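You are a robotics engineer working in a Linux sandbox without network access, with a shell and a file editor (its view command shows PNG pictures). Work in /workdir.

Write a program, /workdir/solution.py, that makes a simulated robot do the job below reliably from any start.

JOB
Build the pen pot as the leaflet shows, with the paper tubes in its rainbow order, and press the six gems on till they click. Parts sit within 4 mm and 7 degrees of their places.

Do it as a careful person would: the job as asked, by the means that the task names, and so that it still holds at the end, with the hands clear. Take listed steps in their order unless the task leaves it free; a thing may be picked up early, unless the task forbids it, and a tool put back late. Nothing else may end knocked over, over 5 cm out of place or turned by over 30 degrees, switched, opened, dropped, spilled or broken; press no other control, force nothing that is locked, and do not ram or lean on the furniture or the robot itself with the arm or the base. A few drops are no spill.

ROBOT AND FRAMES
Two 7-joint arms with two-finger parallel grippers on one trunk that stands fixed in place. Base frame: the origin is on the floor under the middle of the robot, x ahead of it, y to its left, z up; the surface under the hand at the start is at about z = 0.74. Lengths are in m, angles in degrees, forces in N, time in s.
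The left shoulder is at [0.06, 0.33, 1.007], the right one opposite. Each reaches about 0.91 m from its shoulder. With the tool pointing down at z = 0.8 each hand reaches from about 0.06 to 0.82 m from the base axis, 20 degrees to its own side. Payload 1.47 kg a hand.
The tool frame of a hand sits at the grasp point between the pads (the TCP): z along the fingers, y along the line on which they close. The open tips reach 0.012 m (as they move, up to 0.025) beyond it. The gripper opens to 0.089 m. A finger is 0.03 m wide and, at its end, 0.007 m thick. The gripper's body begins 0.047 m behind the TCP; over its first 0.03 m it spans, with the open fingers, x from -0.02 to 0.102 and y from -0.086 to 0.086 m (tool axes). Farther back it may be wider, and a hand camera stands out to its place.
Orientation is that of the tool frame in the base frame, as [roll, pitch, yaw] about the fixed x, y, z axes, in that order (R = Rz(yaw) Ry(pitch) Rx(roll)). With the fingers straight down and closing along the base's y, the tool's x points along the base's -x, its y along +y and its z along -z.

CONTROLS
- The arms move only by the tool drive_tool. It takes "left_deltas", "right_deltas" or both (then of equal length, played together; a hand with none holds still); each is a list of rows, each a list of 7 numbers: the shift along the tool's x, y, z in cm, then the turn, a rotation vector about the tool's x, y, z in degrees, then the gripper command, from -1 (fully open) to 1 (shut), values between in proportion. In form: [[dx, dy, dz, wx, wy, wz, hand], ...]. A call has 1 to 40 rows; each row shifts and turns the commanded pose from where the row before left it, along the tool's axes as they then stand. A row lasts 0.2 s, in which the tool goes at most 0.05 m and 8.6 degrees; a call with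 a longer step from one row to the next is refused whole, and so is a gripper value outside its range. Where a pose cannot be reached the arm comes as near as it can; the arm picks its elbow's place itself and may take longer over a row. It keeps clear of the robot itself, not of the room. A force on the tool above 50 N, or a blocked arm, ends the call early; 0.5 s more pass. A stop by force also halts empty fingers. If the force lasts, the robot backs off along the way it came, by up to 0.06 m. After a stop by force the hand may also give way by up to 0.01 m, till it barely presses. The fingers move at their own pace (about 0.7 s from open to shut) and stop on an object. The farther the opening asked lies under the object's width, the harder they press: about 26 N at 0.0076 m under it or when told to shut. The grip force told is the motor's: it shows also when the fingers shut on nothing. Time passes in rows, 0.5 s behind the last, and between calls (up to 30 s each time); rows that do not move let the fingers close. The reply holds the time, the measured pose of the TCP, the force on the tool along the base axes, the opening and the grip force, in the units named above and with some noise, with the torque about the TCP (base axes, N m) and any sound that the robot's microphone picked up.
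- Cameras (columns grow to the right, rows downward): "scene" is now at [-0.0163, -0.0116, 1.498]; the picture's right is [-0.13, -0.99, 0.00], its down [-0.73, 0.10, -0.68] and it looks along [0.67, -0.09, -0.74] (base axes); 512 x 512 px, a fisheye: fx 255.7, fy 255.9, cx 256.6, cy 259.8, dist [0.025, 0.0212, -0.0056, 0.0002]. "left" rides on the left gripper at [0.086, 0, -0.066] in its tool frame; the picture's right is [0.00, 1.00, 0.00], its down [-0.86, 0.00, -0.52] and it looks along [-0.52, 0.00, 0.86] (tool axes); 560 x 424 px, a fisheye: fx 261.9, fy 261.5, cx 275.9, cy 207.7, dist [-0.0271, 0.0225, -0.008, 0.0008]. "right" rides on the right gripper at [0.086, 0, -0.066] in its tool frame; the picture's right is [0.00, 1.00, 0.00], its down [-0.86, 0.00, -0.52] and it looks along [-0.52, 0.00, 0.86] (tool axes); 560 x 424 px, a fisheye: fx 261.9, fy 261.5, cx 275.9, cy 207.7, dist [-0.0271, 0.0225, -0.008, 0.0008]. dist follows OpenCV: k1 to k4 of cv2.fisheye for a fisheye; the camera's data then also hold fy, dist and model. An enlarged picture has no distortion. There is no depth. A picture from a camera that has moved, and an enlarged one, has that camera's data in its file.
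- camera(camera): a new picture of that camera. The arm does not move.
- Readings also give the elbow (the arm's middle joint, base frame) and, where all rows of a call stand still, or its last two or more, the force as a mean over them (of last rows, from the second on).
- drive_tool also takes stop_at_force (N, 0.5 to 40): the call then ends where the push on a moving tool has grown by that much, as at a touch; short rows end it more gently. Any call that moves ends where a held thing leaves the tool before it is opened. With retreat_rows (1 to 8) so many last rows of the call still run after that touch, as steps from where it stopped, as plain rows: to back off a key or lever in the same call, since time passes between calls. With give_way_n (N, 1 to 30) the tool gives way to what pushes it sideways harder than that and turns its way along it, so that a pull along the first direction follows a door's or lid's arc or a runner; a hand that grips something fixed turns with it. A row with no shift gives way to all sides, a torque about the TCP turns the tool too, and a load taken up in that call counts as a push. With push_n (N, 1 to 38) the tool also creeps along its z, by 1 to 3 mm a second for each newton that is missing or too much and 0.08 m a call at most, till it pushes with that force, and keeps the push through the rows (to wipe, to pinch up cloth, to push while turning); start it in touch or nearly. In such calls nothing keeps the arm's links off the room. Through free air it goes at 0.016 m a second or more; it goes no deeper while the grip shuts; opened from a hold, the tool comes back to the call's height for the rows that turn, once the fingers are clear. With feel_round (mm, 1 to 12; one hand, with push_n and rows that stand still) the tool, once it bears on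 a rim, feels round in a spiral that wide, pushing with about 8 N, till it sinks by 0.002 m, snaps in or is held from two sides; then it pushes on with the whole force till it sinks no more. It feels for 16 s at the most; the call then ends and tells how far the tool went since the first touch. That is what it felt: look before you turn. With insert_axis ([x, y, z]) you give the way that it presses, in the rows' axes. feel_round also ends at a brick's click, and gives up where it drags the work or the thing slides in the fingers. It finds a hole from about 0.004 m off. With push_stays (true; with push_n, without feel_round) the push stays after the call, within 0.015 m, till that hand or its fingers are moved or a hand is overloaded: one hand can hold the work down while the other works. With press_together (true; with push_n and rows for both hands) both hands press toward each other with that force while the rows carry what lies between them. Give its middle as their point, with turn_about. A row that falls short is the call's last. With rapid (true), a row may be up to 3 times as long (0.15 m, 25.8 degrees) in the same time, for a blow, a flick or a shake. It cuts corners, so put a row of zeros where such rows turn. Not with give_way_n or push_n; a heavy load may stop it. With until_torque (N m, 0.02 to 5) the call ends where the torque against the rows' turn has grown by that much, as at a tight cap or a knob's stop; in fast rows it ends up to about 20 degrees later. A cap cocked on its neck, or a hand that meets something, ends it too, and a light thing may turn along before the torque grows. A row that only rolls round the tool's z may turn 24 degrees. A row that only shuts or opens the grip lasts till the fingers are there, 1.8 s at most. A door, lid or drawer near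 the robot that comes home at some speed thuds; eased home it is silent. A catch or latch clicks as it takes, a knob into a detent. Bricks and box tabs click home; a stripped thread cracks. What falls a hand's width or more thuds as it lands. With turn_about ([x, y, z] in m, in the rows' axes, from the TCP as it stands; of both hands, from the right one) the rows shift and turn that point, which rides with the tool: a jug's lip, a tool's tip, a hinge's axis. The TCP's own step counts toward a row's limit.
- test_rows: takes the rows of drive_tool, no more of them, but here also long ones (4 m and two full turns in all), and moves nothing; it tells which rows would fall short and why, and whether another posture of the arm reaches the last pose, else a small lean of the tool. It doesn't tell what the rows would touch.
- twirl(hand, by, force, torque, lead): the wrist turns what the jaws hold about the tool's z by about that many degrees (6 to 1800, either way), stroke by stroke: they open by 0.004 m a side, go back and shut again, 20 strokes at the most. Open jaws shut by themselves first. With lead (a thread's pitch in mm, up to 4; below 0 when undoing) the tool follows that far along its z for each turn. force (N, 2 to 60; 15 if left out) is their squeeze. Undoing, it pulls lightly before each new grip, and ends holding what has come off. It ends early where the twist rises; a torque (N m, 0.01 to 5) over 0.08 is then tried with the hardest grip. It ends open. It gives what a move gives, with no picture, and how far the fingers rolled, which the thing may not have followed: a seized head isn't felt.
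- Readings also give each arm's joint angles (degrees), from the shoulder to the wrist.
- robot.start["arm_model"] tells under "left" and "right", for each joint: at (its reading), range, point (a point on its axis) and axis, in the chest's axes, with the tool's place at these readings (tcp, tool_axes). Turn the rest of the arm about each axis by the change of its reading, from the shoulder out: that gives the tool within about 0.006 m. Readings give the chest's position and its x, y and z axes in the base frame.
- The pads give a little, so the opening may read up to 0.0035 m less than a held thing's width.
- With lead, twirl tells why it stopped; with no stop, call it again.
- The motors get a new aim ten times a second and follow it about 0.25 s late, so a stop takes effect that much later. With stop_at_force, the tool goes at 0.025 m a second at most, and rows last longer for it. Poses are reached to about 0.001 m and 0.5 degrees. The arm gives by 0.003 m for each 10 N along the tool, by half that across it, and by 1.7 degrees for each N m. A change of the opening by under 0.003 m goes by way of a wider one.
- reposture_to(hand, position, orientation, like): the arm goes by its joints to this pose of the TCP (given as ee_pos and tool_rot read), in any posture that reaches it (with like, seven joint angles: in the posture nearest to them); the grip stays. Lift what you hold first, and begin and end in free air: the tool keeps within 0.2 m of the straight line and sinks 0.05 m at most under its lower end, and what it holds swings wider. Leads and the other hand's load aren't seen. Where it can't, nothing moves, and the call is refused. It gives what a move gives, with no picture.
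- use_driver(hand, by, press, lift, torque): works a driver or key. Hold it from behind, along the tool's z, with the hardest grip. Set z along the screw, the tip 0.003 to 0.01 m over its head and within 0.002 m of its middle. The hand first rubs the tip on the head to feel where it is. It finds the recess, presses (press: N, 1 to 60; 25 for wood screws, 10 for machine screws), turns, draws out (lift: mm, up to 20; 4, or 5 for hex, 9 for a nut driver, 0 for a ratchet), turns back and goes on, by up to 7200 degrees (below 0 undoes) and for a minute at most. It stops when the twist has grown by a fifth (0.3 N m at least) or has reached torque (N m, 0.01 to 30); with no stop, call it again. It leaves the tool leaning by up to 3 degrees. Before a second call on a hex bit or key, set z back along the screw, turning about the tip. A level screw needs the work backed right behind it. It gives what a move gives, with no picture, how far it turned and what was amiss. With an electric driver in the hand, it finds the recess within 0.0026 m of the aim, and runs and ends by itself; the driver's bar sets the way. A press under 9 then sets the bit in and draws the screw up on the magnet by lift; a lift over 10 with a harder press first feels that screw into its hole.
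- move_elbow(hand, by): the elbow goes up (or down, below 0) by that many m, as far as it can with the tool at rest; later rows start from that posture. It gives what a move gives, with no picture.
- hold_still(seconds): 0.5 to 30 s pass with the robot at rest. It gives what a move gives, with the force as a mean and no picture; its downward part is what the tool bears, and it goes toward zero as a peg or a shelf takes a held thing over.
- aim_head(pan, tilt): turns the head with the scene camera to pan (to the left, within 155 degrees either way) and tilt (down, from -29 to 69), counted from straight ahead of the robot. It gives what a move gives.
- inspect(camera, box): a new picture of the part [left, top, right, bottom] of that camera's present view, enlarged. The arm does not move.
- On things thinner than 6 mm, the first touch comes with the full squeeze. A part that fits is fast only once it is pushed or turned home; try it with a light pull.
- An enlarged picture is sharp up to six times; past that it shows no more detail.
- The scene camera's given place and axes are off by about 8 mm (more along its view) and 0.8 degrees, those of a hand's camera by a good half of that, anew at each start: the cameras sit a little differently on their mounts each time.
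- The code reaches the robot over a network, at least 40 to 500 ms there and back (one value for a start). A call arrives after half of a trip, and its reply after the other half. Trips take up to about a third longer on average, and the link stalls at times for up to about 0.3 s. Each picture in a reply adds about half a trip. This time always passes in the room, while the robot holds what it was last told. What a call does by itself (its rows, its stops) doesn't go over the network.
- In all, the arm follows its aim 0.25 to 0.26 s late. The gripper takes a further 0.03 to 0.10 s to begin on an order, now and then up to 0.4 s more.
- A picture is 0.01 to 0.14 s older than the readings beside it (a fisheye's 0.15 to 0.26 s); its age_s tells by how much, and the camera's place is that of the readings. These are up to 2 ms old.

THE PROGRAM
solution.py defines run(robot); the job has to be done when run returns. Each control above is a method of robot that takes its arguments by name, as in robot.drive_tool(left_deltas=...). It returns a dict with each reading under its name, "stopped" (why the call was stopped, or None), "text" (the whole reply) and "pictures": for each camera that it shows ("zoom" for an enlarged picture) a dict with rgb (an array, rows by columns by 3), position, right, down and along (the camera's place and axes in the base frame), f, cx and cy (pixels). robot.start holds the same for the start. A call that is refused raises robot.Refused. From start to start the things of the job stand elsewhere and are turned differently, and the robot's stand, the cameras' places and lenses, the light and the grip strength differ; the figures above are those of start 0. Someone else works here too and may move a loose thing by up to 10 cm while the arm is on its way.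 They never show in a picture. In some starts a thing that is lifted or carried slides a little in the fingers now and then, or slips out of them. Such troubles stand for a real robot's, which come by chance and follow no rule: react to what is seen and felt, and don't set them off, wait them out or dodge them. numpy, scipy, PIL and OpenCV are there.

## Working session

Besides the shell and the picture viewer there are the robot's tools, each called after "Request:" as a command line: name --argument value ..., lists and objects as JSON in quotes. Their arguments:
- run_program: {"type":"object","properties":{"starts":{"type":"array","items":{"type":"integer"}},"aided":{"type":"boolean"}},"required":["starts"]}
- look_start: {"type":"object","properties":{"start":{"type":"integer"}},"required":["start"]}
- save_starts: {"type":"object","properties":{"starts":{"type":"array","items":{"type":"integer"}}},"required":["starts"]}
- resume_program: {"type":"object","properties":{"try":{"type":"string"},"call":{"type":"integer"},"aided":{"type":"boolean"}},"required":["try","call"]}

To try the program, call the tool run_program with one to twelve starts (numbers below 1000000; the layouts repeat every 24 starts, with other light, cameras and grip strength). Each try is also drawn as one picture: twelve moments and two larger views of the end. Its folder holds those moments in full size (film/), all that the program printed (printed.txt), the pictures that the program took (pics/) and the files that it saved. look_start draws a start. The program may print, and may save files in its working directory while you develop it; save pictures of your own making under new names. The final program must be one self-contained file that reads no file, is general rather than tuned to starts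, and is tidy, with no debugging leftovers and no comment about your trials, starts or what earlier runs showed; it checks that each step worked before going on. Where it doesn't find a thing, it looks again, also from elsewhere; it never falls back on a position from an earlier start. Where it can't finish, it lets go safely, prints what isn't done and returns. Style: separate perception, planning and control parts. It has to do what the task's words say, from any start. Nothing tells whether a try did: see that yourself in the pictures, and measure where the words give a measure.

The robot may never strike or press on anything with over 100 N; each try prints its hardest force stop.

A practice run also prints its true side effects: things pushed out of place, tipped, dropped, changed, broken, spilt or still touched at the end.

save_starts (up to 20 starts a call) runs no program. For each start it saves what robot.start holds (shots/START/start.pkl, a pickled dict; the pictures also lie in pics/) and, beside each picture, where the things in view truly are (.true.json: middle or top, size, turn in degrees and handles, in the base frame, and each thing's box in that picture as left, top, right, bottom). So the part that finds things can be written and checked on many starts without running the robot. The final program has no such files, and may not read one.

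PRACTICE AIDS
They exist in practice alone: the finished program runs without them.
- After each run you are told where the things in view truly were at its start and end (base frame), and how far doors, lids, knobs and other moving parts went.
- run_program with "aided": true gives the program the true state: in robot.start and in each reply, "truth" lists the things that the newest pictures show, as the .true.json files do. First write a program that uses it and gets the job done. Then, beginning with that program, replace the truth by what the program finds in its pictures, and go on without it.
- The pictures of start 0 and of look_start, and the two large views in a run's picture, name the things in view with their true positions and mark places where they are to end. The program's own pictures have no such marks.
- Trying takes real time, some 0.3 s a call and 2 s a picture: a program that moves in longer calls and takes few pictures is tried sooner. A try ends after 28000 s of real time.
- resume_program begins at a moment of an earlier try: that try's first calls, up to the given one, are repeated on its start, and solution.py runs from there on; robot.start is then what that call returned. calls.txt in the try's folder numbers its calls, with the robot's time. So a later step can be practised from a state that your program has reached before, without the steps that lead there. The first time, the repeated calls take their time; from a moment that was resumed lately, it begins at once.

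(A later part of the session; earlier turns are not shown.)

```bash
cd /workdir && cat src/b_perception.py
```

```text
# ======================================================================================================
# Perception
# ======================================================================================================

MAT_RGB = np.array([178.0, 150.0, 108.0])  # pictures are balanced so that the mat has this colour
HUES = {  # hue, its half range, least and most saturation
    "red": (0, 14, 0.50, 2), "orange": (22, 7, 0.58, 2), "yellow": (49, 9, 0.55, 2),
    "green": (120, 50, 0.30, 2), "blue": (218, 25, 0.22, 2), "purple": (278, 28, 0.25, 2),
    "pink": (328, 18, 0.40, 2), "brown": (30, 8, 0.51, 2), "cream": (42, 25, 0.09, 0.28),
}
LYING = toward(np.arange(0, 180, 5.0))
ALL_WAYS = np.vstack([ring(math.sin(a), math.cos(a), 1 + round(28 * math.sin(a))) for a in np.linspace(0, math.pi, 15)])


def ramp(x, middle, width):
    return np.clip((x - middle) / width + 0.5, 0, 1)


def blurred(image, sigma):
    return cv2.GaussianBlur(image, (0, 0), sigma)


def sample(image, pixels, outside=0.0):
    """The image's values at an array of sub-pixel places."""
    flat = pixels.reshape(-1, 2).astype(np.float32)
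    block = np.vstack([flat, np.zeros((-len(flat) % 1024, 2), np.float32)]).reshape(-1, 1024, 2)
    values = cv2.remap(image, block, None, cv2.INTER_LINEAR, borderValue=(outside,) * 4)
    return values.reshape(-1, *image.shape[2:])[:len(flat)].reshape(pixels.shape[:-1] + image.shape[2:])


def covers(polygon, pixel):
    return cv2.pointPolygonTest(polygon, tuple(pixel), False) >= 0


class View:
    """An undistorted picture and the pose of the camera that took it."""

    def __init__(self, rgb, camera, focal, centre, tool=None):
        self.rgb, self.camera, self.focal, self.centre = rgb, camera, focal, np.array(centre, float)
        self.tool, self._shares = tool, {}

    def project(self, points):
        local = (np.asarray(points) - self.camera.p) @ self.camera.R
        return self.centre + self.focal * local[..., :2] / np.maximum(local[..., 2:], 1e-3)

    def on_level(self, pixels, z):
        flat = (np.asarray(pixels) - self.centre) / self.focal
        rays = np.concatenate([flat, np.ones_like(flat[..., :1])], -1) @ self.camera.R.T
        return self.camera.p + rays * (z - self.camera.p[2]) / np.minimum(rays[..., 2:], -1e-3)

    def scale(self, point):
        """Pixels a metre at this point."""
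        return self.focal / max((point - self.camera.p) @ self.camera.axis, 1e-3)

    def shows(self, pixels):
        return np.all((pixels >= 0) & (pixels <= np.array(self.rgb.shape[1::-1]) - 1), axis=-1)

    def tinted(self, gains):
        return View(self.rgb * np.float32(gains), self.camera, self.focal, self.centre, self.tool)

    def silhouette(self, points):
        return cv2.convexHull(np.round(self.project(points)).clip(-30000, 30000).astype(np.int32))

    @cached_property
    def bare(self):
        """1 where the picture counts, 0 where it is screened off."""
        return np.ones(self.rgb.shape[:2], np.uint8)

    def mask(self, points):
        return cv2.fillConvexPoly(np.zeros_like(self.bare), self.silhouette(points), 1) & self.bare

    def without(self, screens=(), parts=()):
        """The view without what lies behind the screens (sets of points), and without the pixels of the parts."""
        view = copy(self)
        for patch in (*map(self.mask, screens), *(patch_seen(self, part, 0.002) for part in parts)):
            view.bare = view.bare & (1 - patch)
        return view

    def has_in_sight(self, part, others):
        """Whether the part lies in the picture, with neither a screen nor one of the others before it."""
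        distance = np.linalg.norm(part.top - self.camera.p)
        nearer = [other.hull for other in others
                  if other is not part and np.linalg.norm(other.top - self.camera.p) < distance]
        return (self.shows(self.project(part.surroundings(0.008))).all()
                and sample(self.without(nearer).bare, self.project(part.hull)).mean() > 0.8)

    @cached_property
    def hsv(self):
        return cv2.split(cv2.cvtColor(blurred(self.rgb, 0.8), cv2.COLOR_RGB2HSV))

    @cached_property
    def redness(self):
        return np.log((self.rgb[..., 0] + 12) / (self.rgb[..., 1] + 12))

    @cached_property
    def tones(self):
        """The picture scaled so that a clear edge is a step of 1, and a fourth layer that sets off pink."""
        return blurred(np.dstack([np.sqrt(self.rgb) / 1.5, 5 * self.redness.clip(0.05, 0.6)]), 1.0)

    def share(self, colour):
        """How far each pixel has this colour, 0 to 1."""
        if colour not in self._shares:
            hue, saturation, value = self.hsv
            if colour == "black":
                share = ramp(-value, -85, 30) * ramp(-saturation * value, -22, 10)
            else:
                middle, spread, least, most = HUES[colour]
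                if colour in ("red", "orange"):  # shade makes orange deeper and redder, the mat's sheen makes red paler
                    hue = hue + 25 * (saturation - 0.75)
                share = (ramp(-np.abs(wrap(hue - middle)), -spread, spread / 2) * ramp(saturation, least, 0.08)
                         * ramp(-saturation, -most, 0.08) * ramp(saturation * value, 12, 8))
            self._shares[colour] = share.astype(np.float32)
        return self._shares[colour] * self.bare

    def spots(self, colour, spacing):
        """Pixels of this colour, on a grid."""
        step = max(1, int(spacing))
        return np.argwhere(self.share(colour)[::step, ::step] > 0.4)[:, ::-1] * float(step)


def fisheye_pixels(lens, camera, points):
    """Where the points lie in the plain picture of a camera with this lens."""
    local = camera.inverse()(points)
    off_axis = np.hypot(local[:, 0], local[:, 1]) + 1e-9
    angle = np.arctan2(off_axis, local[:, 2])
    radius = angle * np.polyval([*lens["dist"][::-1], 1], angle ** 2)
    return local[:, :2] * (radius / off_axis)[:, None] * (lens["f"], lens["fy"]) + (lens["cx"], lens["cy"])


def stitch(views, corners, focal):
    """One picture from several enlargements of the same camera, just wide enough for the corners."""
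    pixels = View(None, views[0].camera, focal, (0, 0)).project(corners)
    centre, size = -pixels.min(0), np.ptp(pixels, axis=0).astype(int)
    whole = np.zeros((size[1], size[0], 3), np.float32)
    for view in sorted(views, key=lambda v: v.focal):
        k = focal / view.focal
        warp = np.column_stack([k * np.eye(2), centre - k * view.centre])
        cv2.warpAffine(view.rgb, warp, tuple(map(int, size)), whole, borderMode=cv2.BORDER_TRANSPARENT)
    return View(whole, views[0].camera, focal, centre)


def white_balance(view, base):
    """Gains that give the mat round the base its standard colour."""
    pixels = view.project(base + np.vstack([ring(r, 0, 90) for r in (0.065, 0.075, 0.085)]))
    colours = sample(view.rgb, pixels[view.shows(pixels)])
    brightness = colours.sum(axis=1)
    return (MAT_RGB / np.median(colours[brightness >= np.median(brightness)], axis=0)).astype(np.float32)


# ---------------------------------------------- Finding -----------------------------------------------

def best_of(scores, places, least, spacing, count=8):
    """Indices of the highest scores that keep their distance from each other."""
    chosen, scores = [], scores.copy()
    while len(chosen) < count and len(scores) and scores.max() > least:
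        chosen.append(int(scores.argmax()))
        scores[apart(places, places[chosen[-1]]) < spacing] = -1
    return chosen


def find_discs(view, level, inside, outside):
    """Places on a level where the picture is black at the offsets inside and not at those outside.

    Returns (score, place), the best first.
    """
    black = view.share("black")
    scale = view.scale(view.on_level(np.array(black.shape[::-1]) / 2, level))
    spots = view.spots("black", 0.008 * scale)
    cells = np.round(view.on_level(spots, level)[:, None, :2] / 0.008 + ring(4, 0, 8)[:, :2]).reshape(-1, 2)
    cells = np.unique(cells[np.abs(cells).max(axis=1) < 150], axis=0)
    if not len(cells):
        return []

    def contrast(places):
        return (sample(black, view.project(places[:, None] + inside)).mean(axis=1)
                - sample(black, view.project(places[:, None] + outside), 0.5).mean(axis=1))

    places = np.column_stack([cells * 0.008, np.full(len(cells), level)])
    fine = np.mgrid[-6:7, -6:7, :1].reshape(3, -1).T * 0.001
    found = []
    for i in best_of(contrast(places), places, 0.1, 0.04):
        scores = contrast(places[i] + fine)
        found.append((float(scores.max()), places[i] + fine[scores >= scores.max() - 0.02].mean(axis=0)))
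    return sorted(found, key=lambda f: -f[0])


def find_base(view, mat):
    """The middle of the base at mat level: a black disc with a ring of pale pegs; None if not seen."""
    inside = np.vstack([ring(0.041, 0, 24), ring(0.006, 0, 6), ring(0.0485, 0, 24)])
    pegs = ring(PEG_CIRCLE, PEG_HEIGHT - BASE_HEIGHT - 0.006, 60)
    rated = []
    for score, place in find_discs(view, mat + BASE_HEIGHT, inside, ring(0.059, -0.004, 32)):
        middle = sample(view.share("black"), view.project(place + ring(0.004, 0, 8))).mean()
        pale = 1 - sample(view.share("black"), view.project(place + pegs), 1.0).mean()
        if score > 0.35 and middle > 0.3 and pale > 0.25:
            rated.append((score, place - BASE_HEIGHT * UP))
    return rated[0][1] if rated else None


def find_collars(view, mat):
    inside = np.vstack([ring(0.023, 0, 16), ring(0.031, 0, 20), ring(0.040, 0, 32)])
    outside = np.vstack([ring(0.054, -0.009, 32), ring(0.008, -0.004, 8), ring(0.003, -0.004, 3)])
    return [Part(COLLAR, "black", Pose(place - COLLAR.height * UP), score)
            for score, place in find_discs(view, mat + COLLAR.height, inside, outside) if score > 0.4]


def rod_contrast(view, kind, colour, middles, axis):
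    """How much better the colour fills the outline of each cylinder than the band round it."""
    sight = unit(middles - view.camera.p)
    side = unit(np.cross(axis, sight))
    along = np.cross(sight, side)
    bulge = np.cross(axis, side)
    bulge *= np.sign(dot(bulge, along))
    half, r, gap = axis * kind.height / 2, kind.radius, 0.003
    inside = [half * s + side * r * t for s in np.linspace(-1, 1, 7) for t in (-0.5, 0, 0.5)]
    inside += [(half + bulge * r * 0.6) * s for s in (-1, -1, 1, 1)]
    flanks = [half * s + side * (r + gap) * t for s in np.linspace(-0.9, 0.9, 5) for t in (-1, 1)]
    ends = [(half + bulge * r + along * gap * t) * s for s in (-1, 1) for t in (0.7, 2)]

    def mean(offsets):
        return sample(view.share(colour), view.project(middles + np.array(offsets))).mean(axis=0)

    return mean(inside) - 0.7 * mean(flanks) - 0.3 * mean(ends)


def top_contrast(view, kind, colour, tops):
    """How much better the colour fills the top of each standing cylinder than the band beyond it."""
    face = ring((kind.radius + kind.bore) / 2, 0, 8)[:, None]
    beyond = (kind.radius + 0.003) * toward(heading(tops - view.camera.p) + np.linspace(-90, 90, 5)[:, None])
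    inside, outside = (sample(view.share(colour), view.project(tops + offsets)) for offsets in (face, beyond))
    return inside.mean(axis=0) - outside.mean(axis=0)


def rod_spots(view, kind, colour, mat):
    scale = view.scale(view.on_level(np.array(view.rgb.shape[1::-1]) / 2, mat + kind.height / 2))
    return view.spots(colour, max(0.002, kind.radius / 6) * scale)


def find_standing(view, kind, colour, mat):
    """Upright tubes or liners. Their sides mirror the mat when seen from above, so the tops count double."""
    tops = view.on_level(rod_spots(view, kind, colour, mat), mat + kind.height)
    if not len(tops):
        return []
    middles = tops - kind.height / 2 * UP
    scores = (top_contrast(view, kind, colour, tops) + rod_contrast(view, kind, colour, middles, UP)) / 2
    return [part_about(kind, colour, middles[i], UP, float(scores[i]))
            for i in best_of(scores, middles, 0.35, 2 * kind.radius)]


def find_lying(view, kind, colour, mat):
    """Tubes or liners that lie on their sides."""
    places = view.on_level(rod_spots(view, kind, colour, mat), mat + kind.radius)
    rods = []
    for axis in LYING if len(places) else ():
        spine = places + np.multiply.outer(np.linspace(-0.45, 0.45, 5), axis * kind.height)[:, None]
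        middles = places[sample(view.share(colour), view.project(spine)).mean(axis=0) > 0.5]
        if len(middles):
            scores = rod_contrast(view, kind, colour, middles, axis)
            rods += [(scores[i], middles[i], axis) for i in best_of(scores, middles, 0.35, 2 * kind.radius, 4)]
    if not rods:
        return []
    scores, middles, axes = map(np.array, zip(*rods))
    return [part_about(kind, colour, middles[i], axes[i], float(scores[i]))
            for i in best_of(scores, middles, 0.35, 2 * kind.radius)]


def find_gems(view, mat):
    """Pink patches, taken for standing gems and rated by how near their size is to a gem's."""
    _, _, stats, centres = cv2.connectedComponentsWithStats((view.share("pink") > 0.5).astype(np.uint8))
    gems = []
    for area, centre in zip(stats[1:, cv2.CC_STAT_AREA], centres[1:]):
        place = view.on_level(centre, mat + 0.008)
        size = area / (2.7 * (GEM.radius * view.scale(place)) ** 2)
        if 0.04 < size < 4:
            gems.append(Part(GEM, "pink", Pose(place - 0.008 * UP), min(size, 1.0)))
    return sorted(gems, key=lambda gem: -gem.score)


def explained(view, part, others, margin=0.0):
    """Whether the patch of the picture that shows the part may belong to one of the others."""
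    outlines = [view.silhouette(other.surroundings(margin)) for other in others]
    spine = view.project(np.linspace(part.pose.p, part.top, 9))
    return np.mean([any(covers(polygon, pixel) for polygon in outlines) for pixel in spine]) > 0.4


def distinct(view, parts):
    """The parts, best first, without those that only explain the same patch of the picture again."""
    kept = []
    for part in sorted(parts, key=lambda p: -p.score):
        if not explained(view, part, kept):
            kept.append(part)
    return kept


def find_parts(view, kind, colour, mat):
    """Likely places of such parts, the best first; good to a few millimetres."""
    if kind is GEM:
        return find_gems(view, mat)
    if kind is COLLAR:
        return find_collars(view, mat)
    lying = [replace(rod, score=rod.score - 0.2) for rod in find_lying(view, kind, colour, mat)]
    return distinct(view, find_standing(view, kind, colour, mat) + lying)


def find_leaflet(view, base):
    """The leaflet, from the lower edge of the cream patch behind the base; None if not seen."""
    cell = 0.002
    grid = np.moveaxis(np.mgrid[0.08:0.45:cell, -0.5:0.5:cell, :1], 0, -1)[:, :, 0] + base - MAT_THICKNESS * UP
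    cream = (blurred(sample(view.share("cream"), view.project(grid)), 1) > 0.5).astype(np.uint8)
    cream = cv2.morphologyEx(cream, cv2.MORPH_OPEN, np.ones((5, 5), np.uint8))
< truncated lines 312-397 >
...en.on_level(pixels, middle[2] + BEAD_HEIGHT) - middle
            errors.append(np.hypot(places[:, 0], places[:, 1]) - BEAD_CIRCLE)
            if by_angle:
                errors.append(BEAD_CIRCLE * np.radians(wrap(heading(places) - angle, 360 / BEAD_COUNT)))
        return np.concatenate(errors)

    x = np.zeros(len(spread))
    for noise in (0.01, 0.002, 0.0005):
        x = robust_fit(lambda x: misfit(x, False) / noise, x, (noise / 0.0005) ** 2 * 0.1)
    x = robust_fit(lambda x: misfit(x) / 0.0005, x, 0.1, 6)
    fitted, middle, angle = unpack(x)
    return fitted, Pose(middle, turn(UP, angle)), np.median(np.abs(misfit(x)))


def outline(view, part):
    """Points of the part, in its own frame, where the view should show an edge, and the edges' normals."""
    kind, pose = part.kind, part.pose
    eye = pose.inverse()(view.camera.p)
    off_axis = math.hypot(eye[0], eye[1]) + 1e-9
    outward = ring(1.0, 0, 60)
    foot = (0 if kind is LINER else kind.bore, kind.profile[0][1])
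    profile = np.array([foot, *kind.profile, (kind.bore, kind.height)])
    faces = unit(np.diff(profile, axis=0)[:, ::-1] * (1, -1))
    facing = [(n[0] * (outward @ eye - r) + n[1] * (eye[2] - h)) / np.linalg.norm(eye - h * UP)
              for n, (r, h) in zip(faces, profile)]
    points, tangents = [], []
    for i, (r, h) in enumerate(profile):
        seen = np.max(facing[max(i - 1, 0):i + 1], axis=0) > (0.3 if r == kind.bore else 0.0)
        if r:
            points.append(r * outward[seen] + h * UP)
            tangents.append(np.cross(UP, outward[seen]))
    for n, (r0, h0), (r1, h1) in zip(faces[1:-1], profile[1:], profile[2:]):
        grazing = (r0 - n[1] / n[0] * (eye[2] - h0)) / off_axis
        for side in (-1, 1) if abs(grazing) < 0.9 else ():
            way = toward(heading(eye) + side * math.degrees(math.acos(grazing)))
            count = min(30, round(6 * (h1 - h0) / kind.radius)) + 2
            points.append(np.linspace(r0 * way + h0 * UP, r1 * way + h1 * UP, count)[1:-1])
            tangents.append(np.tile(unit((r1 - r0) * way + (h1 - h0) * UP), (count - 2, 1)))
    points, tangents = np.vstack(points), np.vstack(tangents)
    pixels = view.project(pose(points))
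    normals = unit(view.project(pose(points + 1e-4 * tangents)) - pixels)[:, ::-1] * (1, -1)
    return points[view.shows(pixels)], normals[view.shows(pixels)]


def edge_strength(view, kind, pixels, normals):
    step = sample(view.tones, pixels + 1.5 * normals, np.nan) - sample(view.tones, pixels - 1.5 * normals, np.nan)
    return np.nan_to_num(np.linalg.norm(step if kind is GEM else step[..., :3], axis=-1))


def nearest_edges(view, kind, pixels, normals, span):
    """For each point, the way along its normal to the clearest edge near it, and that edge's strength."""
    ways = np.arange(-math.ceil(span) - 1, math.ceil(span) + 1.1, 0.5)
    strength = edge_strength(view, kind, pixels[:, None] + ways[:, None] * normals[:, None], normals[:, None])
    crest = (strength[:, 1:-1] >= strength[:, :-2]) & (strength[:, 1:-1] > strength[:, 2:])
    best = (np.sqrt(strength[:, 1:-1]) * crest * np.exp(-0.5 * (ways[1:-1] / span) ** 2)).argmax(axis=1)
    rows = np.arange(len(best))
    before, here, after = (strength[rows, best + k] for k in range(3))
    fine = np.clip(0.5 * (before - after) / (before - 2 * here + after - 1e-9), -1, 1)
    return ways[best + 1] + 0.5 * fine, here * crest[rows, best]


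def edge_support(view, part):
    """The share of the part's outline along which the picture has an edge."""
    points, normals = outline(view, part)
    if len(points) < 20:
        return 0.0
    tolerance = 0.7 + 0.0003 * view.scale(part.middle)
    ways, strength = nearest_edges(view, part.kind, view.project(part.pose(points)), normals, 2 * tolerance)
    return float(np.mean(ramp(strength, 0.3, 0.3) * (np.abs(ways) < tolerance)))


def shift_onto_edges(view, part, steps):
    """The part after that one of the shifts which lays its outline on the most edges."""
    points, normals = outline(view, part)
    if len(points) < 20:
        return part
    pixels = view.project(part.pose(points) + steps[:, None])
    scores = np.sqrt(np.minimum(edge_strength(view, part.kind, pixels, normals), 2)).mean(axis=1)
    return part.at(part.pose.shifted(steps[scores.argmax()]))


def stud_glints(view, collar):
    return glints(view, 0.005, collar.top) if collar.kind is COLLAR else np.zeros((0, 2))


def turned_to_studs(view, collar):
    """The collar turned about its axis until its studs lie on those in the picture."""
    local = collar.pose.inverse()(view.on_level(stud_glints(view, collar), collar.top[2] + 0.003))
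    local = local[np.abs(np.hypot(local[:, 0], local[:, 1]) - STUD_CIRCLE) < 0.004]
    if not len(local):
        return collar
    offsets = wrap(heading(local)[:, None] - heading(local), 60)
    leader = (np.abs(offsets) < 6).sum(axis=0).argmax()
    angle = wrap(heading(local[leader]) + np.median(offsets[np.abs(offsets[:, leader]) < 6, leader]), 60)
    return collar.at(collar.pose @ Pose(R=turn(UP, angle)))


def match_outline(view, part, dots, span):
    """Pair the part's outline with the edges within about span of it, and its studs with the dots near them.

    Returns a function that gives the misfits of a pose, and how far each of them is to be trusted.
    """
    points, normals = outline(view, part)
    if len(points) < 20:
        return lambda pose: np.zeros(1), np.zeros(1)
    pixels, scale = view.project(part.pose(points)), view.scale(part.middle)
    ways, strength = nearest_edges(view, part.kind, pixels, normals, 1 + span * scale)
    edges = pixels + ways[:, None] * normals
    studs, pairs = np.nonzero(apart(view.project(part.pose(STUD_GLINTS))[:, None], dots) < 0.003 * scale)

    def misfit(pose):
        return np.r_[dot(view.project(pose(points)) - edges, normals)[:, 0],
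                     (view.project(pose(STUD_GLINTS[studs])) - dots[pairs]).ravel()] / (0.5 + 0.2 * span * scale)

    return misfit, np.r_[0.2 * ramp(strength, 0.3, 0.4), np.ones(2 * len(studs))]


def fit_outline(views, part, play, axes=np.eye(3), pivot=None, prior=None):
    """Fit the part's pose to the pictures. It may leave the prior by about play: three shifts, three turns."""
    prior = prior or part.pose
    pivot = prior((0, 0, part.kind.height / 2)) if pivot is None else pivot
    play = np.maximum(play, 1e-6)
    spin = part.pose.R @ prior.R.T
    x = np.r_[(part.pose.p - pivot - spin @ (prior.p - pivot)) @ axes, turn_between(np.eye(3), spin) @ axes] / play
    dots = [stud_glints(view, part) for view in views]
    for span in (0.0012, 0.0009, 0.0006, 0.0004, 0.0004):
        misfits, trust = zip(*(match_outline(view, part, its_dots, span) for view, its_dots in zip(views, dots)))
        x = robust_fit(lambda x: np.concatenate([misfit(prior.nudged(x * play, axes, pivot)) for misfit in misfits]),
                       x, np.concatenate(trust), 2)
        part = part.at(prior.nudged(x * play, axes, pivot))
    return replace(part, score=np.mean([edge_support(view, part) for view in views]))


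def measure_at(view, guess, play, span=0.004):
    """The part that lies within about span of the guess, seen from above."""
    count = round(span / 0.0004)
    part = shift_onto_edges(view, guess, np.mgrid[-count:count + 1, -count:count + 1, :1].reshape(3, -1).T * 0.0004)
    return fit_outline([view], turned_to_studs(view, part), play)


def shows_colour(view, part):
    """Whether the part's top has its colour in the picture."""
    kind = part.kind
    face = ring((kind.radius + kind.bore) / 2, kind.height, 24)
    return sample(view.share(part.colour), view.project(part.pose(face))).mean() > 0.25


def patch_expected(view, part):
    """The pixels at which the part would show its colour. A gem is a pink stone on a metal cup."""
    if part.kind is not GEM:
        return view.mask(part.hull)
    pink = view.mask(part.pose(GEM_STONE))
    if part.pose.inverse()(view.camera.p)[2] < GEM_CUP[-1, 2]:
        pink &= 1 - view.mask(part.pose(GEM_CUP))
    return pink


def patch_seen(view, part, margin=0.005):
    """The pixels near the part that have its colour."""
    coloured = view.redness > 0.36 if part.kind is GEM else view.share(part.colour) > 0.5
    return coloured & view.mask(part.surroundings(margin))


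def overlap(view, part, patch):
    expected = patch_expected(view, part)
    return np.count_nonzero(expected & patch) / max(np.count_nonzero(expected | patch), 1)


def centroid(patch):
    moments = cv2.moments(patch, True)
    return np.array([moments["m10"], moments["m01"]]) / moments["m00"] if moments["m00"] else None


def onto_patches(views, patches, part):
    """The part shifted until the colour that it would show is centred on the patches, and rated by the overlap.

    One view cannot tell how high it lies; then it keeps its level.
    """
    targets = [centroid(patch) for patch in patches]
    for _ in range(2):
        weights, pull = np.diag([1e-6, 1e-6, 1e-3]), np.zeros(3)
        for view, target in zip(views, targets):
            expected, ray = centroid(patch_expected(view, part)), unit(part.middle - view.camera.p)
            if expected is not None and target is not None:
                across = np.eye(3) - np.outer(ray, ray)
                weights = weights + across
                pull += across @ view.camera.R[:, :2] @ (target - expected) / view.scale(part.middle)
        part = part.at(part.pose.shifted(np.linalg.solve(weights, pull)))
    return replace(part, score=np.mean([overlap(view, part, patch) for view, patch in zip(views, patches)]))


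def shows_mouth(views, liner):
    """Whether the liner's open end is where its pose has it: a dark hollow within a brighter rim."""
    votes = 0.0
    for view, (sign, end) in product(views, ((1, liner), (-1, liner.end_for_end()))):
        facing = unit(view.camera.p - end.top) @ end.pose.axis
        hollow, rim = (sample(view.hsv[2], view.project(end.pose(ring(r, LINER.height)))) for r in (0.014, 0.0198))
        votes += sign * max(facing - 0.1, 0) * (0.85 - np.percentile(hollow, 30) / (np.median(rim) + 1))
    return votes > 0


def measure_fallen(views, like):
    """The part that lies near this one in any attitude, from views from several sides; None if there is none."""
    kind, parts = like.kind, [like]
    for margin, spread in ((0.02, 0), (0.01, 0.1), (0.005, 0.04)):
        patches = [patch_seen(view, parts[0], margin) for view in views]
        axes = [(part, unit(part.pose(way) - part.pose.p)) for part in parts for way in (UP, *ring(spread, 1, 8))]
        trials = [part_about(kind, like.colour, part.middle, axis)
                  for part, axis in (axes if spread else product(parts, ALL_WAYS))]
        parts = sorted((onto_patches(views, patches, trial) for trial in trials), key=lambda part: -part.score)[:4]
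    if parts[0].score < 0.35:
        return None
    part = max((fit_outline(views, part, [0.003] * 3 + [5] * 3) for part in parts), key=lambda part: part.score)
    inverted = part.pose.tilt > 90 if kind is TUBE else kind is LINER and not shows_mouth(views, part)
    return part.end_for_end() if inverted else part


def on_floor(camera, part, level):
    """The part moved along the line of sight until it rests on this level."""
    ray = part.middle - camera.p
    return part.at(part.pose.shifted(ray * (level - part.lowest) / ray[2]))


def measure_standing(view, guess, level):
    """The guess made exact and set on the level; but a collar may lie on top of something."""
    rise, lean, spin = (0.006, 5, 10) if guess.kind is COLLAR else (0, 2, 0)
    if guess.kind is GEM:
        guess = onto_patches([view], [patch_seen(view, guess)], guess)
    part = measure_at(view, guess, [0.01, 0.01, rise, lean, lean, spin], 0.0012 if guess.kind is GEM else 0.004)
    if part.lowest > level + 0.006:
        return part
    part = on_floor(view.camera, part, level)
    if part.kind is not TUBE and part.pose.tilt < 2.5:
        part, lean = part.at(Pose(part.pose.p, tipped_to(part.pose.axis).T @ part.pose.R)), 0
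        part = part.at(part.pose.shifted((level - part.lowest) * UP))
    return fit_outline([view], part, [0.01, 0.01, 0.001 * (lean > 2), lean, lean, spin])


def borne_out(view, part):
    """Whether the picture leaves no doubt that the part stands just so."""
    if part.kind is GEM and overlap(view, part, patch_seen(view, part)) < 0.8:
        return False
    if part.kind is LINER and not shows_mouth([view], part):
        return False
    return part.score > (0.45 if part.kind is COLLAR else 0.6)


def sight(view, like, ground):
    """The part of this kind and colour that stands about where it was thought to be, or None.

    ground gives the height on which things rest at points; near a step in it, both levels are tried.
    """
    find, parts = find_standing if like.kind in (TUBE, LINER) else find_parts, []
    for level in np.unique(ground(like.middle + ring(0.02))):
        near = [guess for guess in find(view, like.kind, like.colour, level)
                if guess.score > 0.1 and apart(guess.middle, like.middle) < 0.025]
        if near:
            guess = min(near, key=lambda guess: apart(guess.middle, like.middle) / 0.1 - guess.score)
            part = measure_standing(view, guess, level)
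            if level in ground(part.pose.p + ring(0.004)) and borne_out(view, part):
                parts.append(part)
    return max(parts, key=lambda part: part.score, default=None)


def measure_held(view, part, pivot):
    """A part between the fingers. It is taken to sit as before, unless the picture speaks clearly against that.

    It may have slid up or down, or turned about the pivot between the pads. A shift along the line of sight
    would hardly show, so none is looked for.
    """
    axes = view.tool.R
    level = np.column_stack([np.cross(axes[:, 1], -UP), axes[:, 1], -UP])
    spin = 2 if part.kind is COLLAR else 0.3
    firm = fit_outline([view], part, [0.0007, 0.0005, 0.0003, spin, max(spin, 0.7), spin], axes, pivot)
    doubt = 0.14 if part.kind is GEM else 0.06  # a gem's circles lie so close that a wrong fit finds edges too
    if firm.score > 1 - 1.5 * doubt:
        return firm
    sinking = np.arange(-0.012, 0.006, 0.0005)[:, None] * UP
    trials = [shift_onto_edges(view, part.at(part.pose.nudged(np.r_[0, 0, 0, 0, angle, 0], axes, pivot)), sinking)
              for angle in np.linspace(-1, 1, 13) * (30 if part.kind is GEM else 12)]
    sunk = fit_outline([view], trials[6], [0.0005, 0.0005, 0.005, spin, 2, spin], level, pivot, part.pose)
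    trials.sort(key=lambda trial: -edge_support(view, trial))
    turned = max((fit_outline([view], trial, [0.0005, 0.0005, 0.005, spin, 10, spin], level, pivot, part.pose)
                  for trial in trials[:3]), key=lambda trial: trial.score)
    return max((firm, 0), (sunk, doubt / 2), (turned, doubt), key=lambda way: way[0].score - way[1])[0]
```

```bash
cd /workdir && sed -n 308,400p src/b_perception.py
```

```text
    cell = 0.002
    grid = np.moveaxis(np.mgrid[0.08:0.45:cell, -0.5:0.5:cell, :1], 0, -1)[:, :, 0] + base - MAT_THICKNESS * UP
    cream = (blurred(sample(view.share("cream"), view.project(grid)), 1) > 0.5).astype(np.uint8)
    cream = cv2.morphologyEx(cream, cv2.MORPH_OPEN, np.ones((5, 5), np.uint8))
    count, labels, stats, _ = cv2.connectedComponentsWithStats(cream)
    large = [i for i in range(1, count) if stats[i, cv2.CC_STAT_AREA] * cell ** 2 > 0.004]
    if not large:
        return None
    hull = cv2.approxPolyDP(cv2.convexHull(cv2.findNonZero(np.isin(labels, large).astype(np.uint8))), 3, True)
    corners = grid[hull[:, 0, 1], hull[:, 0, 0]]
    edges = [(a, b) for a, b in zip(corners, np.roll(corners, 1, axis=0))
             if 0.3 < abs(a[1] - b[1]) < 0.6 and abs(a[0] - b[0]) < 0.5 * abs(a[1] - b[1])]
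    if not edges:
        return None
    a, b = min(edges, key=lambda edge: edge[0][0] + edge[1][0])
    facing = turn(UP, wrap(heading(a - b) - 90, 180))
    return Leaflet(Pose((a + b) / 2 - 0.005 * facing[:, 0], facing), apart(a, b) / 2 + 0.015)


# --------------------------------------------- Measuring ----------------------------------------------

def robust_fit(misfit, x, trust=1.0, rounds=4):
    """Least squares that lets outliers go; misfits and unknowns both come in units of their spread."""
    for _ in range(rounds):
        errors = misfit(x)
        slopes = np.column_stack([(misfit(x + step) - errors) / 1e-4 for step in 1e-4 * np.eye(len(x))])
        step = np.zeros(len(x))
        for _ in range(5):
            weighted = slopes.T * trust / (1 + (errors + slopes @ step) ** 2)
            step = -np.linalg.solve(weighted @ slopes + np.eye(len(x)), weighted @ errors + x)
        x = x + step
    return x


def glints(view, size, point):
    """Pixels of the pale grey dots, of about this size, that lie on black: beads and studs."""
    sigma = 0.28 * size * view.scale(point)
    grey = np.minimum(view.rgb.min(axis=2), 130)
    peak = blurred(grey, sigma) - blurred(grey, 2.8 * sigma)
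    window = np.ones((2 * int(1.5 * sigma) + 1,) * 2, np.uint8)
    _, saturation, _ = view.hsv
    rows, columns = np.nonzero((peak == cv2.dilate(peak, window)) & (peak > 5) & (saturation < 0.3)
                               & (blurred(view.share("black"), 4 * sigma) > 0.3))
    pixels = np.column_stack([columns, rows]).astype(float)
    if len(pixels):
        for step in np.eye(2):
            before, here, after = (sample(peak, pixels + k * step) for k in (-1, 0, 1))
            pixels += np.outer(np.clip(0.5 * (before - after) / (before - 2 * here + after - 1e-9), -1, 1), step)
    return pixels


def find_beads(view, near):
    """Pixels of the beads round the base's rim, and the middle of their circle."""
    pixels = glints(view, 0.003, near)
    places = view.on_level(pixels, near[2] + BEAD_HEIGHT)
    trials = near + np.mgrid[-20:21, -20:21, :1].reshape(3, -1).T * 0.0015
    distances = apart(trials[:, None], places[None])
    radii = BEAD_CIRCLE * np.linspace(0.94, 1.06, 7)
    hits = np.abs(distances - radii[:, None, None]) < 0.0016
    radius, trial = np.unravel_index(hits.sum(axis=2).argmax(), hits.shape[:2])
    return pixels[hits[radius, trial]], trials[trial]


def peg_phase(view, base):
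    """Direction of the pegs, within their spacing, from the pale dots they make on the black base."""
    angles = np.arange(360.0)
    tips = view.project(base + PEG_CIRCLE * toward(angles) + (PEG_HEIGHT - 0.002) * UP)
    return np.sum(sample(view.hsv[2], tips) * np.exp(12j * np.radians(angles)))


def calibrate(shots, mounts, base):
    """Fit the hand cameras' mounts and the base's pose to the beads.

    shots holds (side, view, bead pixels). Returns the mounts, the pose and the typical misfit.
    """
    sides = sorted(mounts)
    spread = np.r_[np.tile([0.006] * 3 + [0.8] * 3, len(sides)), 0.02, 0.02, 0.005, 2.0]
    phase = np.degrees(np.angle(sum(peg_phase(view, find_beads(view, base)[1]) for _, view, _ in shots))) / 12

    def unpack(x):
        step = x * spread
        fitted = {side: mounts[side].nudged(step[6 * i:6 * i + 6]) for i, side in enumerate(sides)}
        return fitted, base + step[-4:-1], phase + step[-1]

    def misfit(x, by_angle=True):
        fitted, middle, angle = unpack(x)
        errors = []
        for side, view, pixels in shots:
            seen = View(None, view.tool @ fitted[side], view.focal, view.centre)
            places = seen.on_level(pixels, middle[2] + BEAD_HEIGHT) - middle
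            errors.append(np.hypot(places[:, 0], places[:, 1]) - BEAD_CIRCLE)
            if by_angle:
                errors.append(BEAD_CIRCLE * np.radians(wrap(heading(places) - angle, 360 / BEAD_COUNT)))
```

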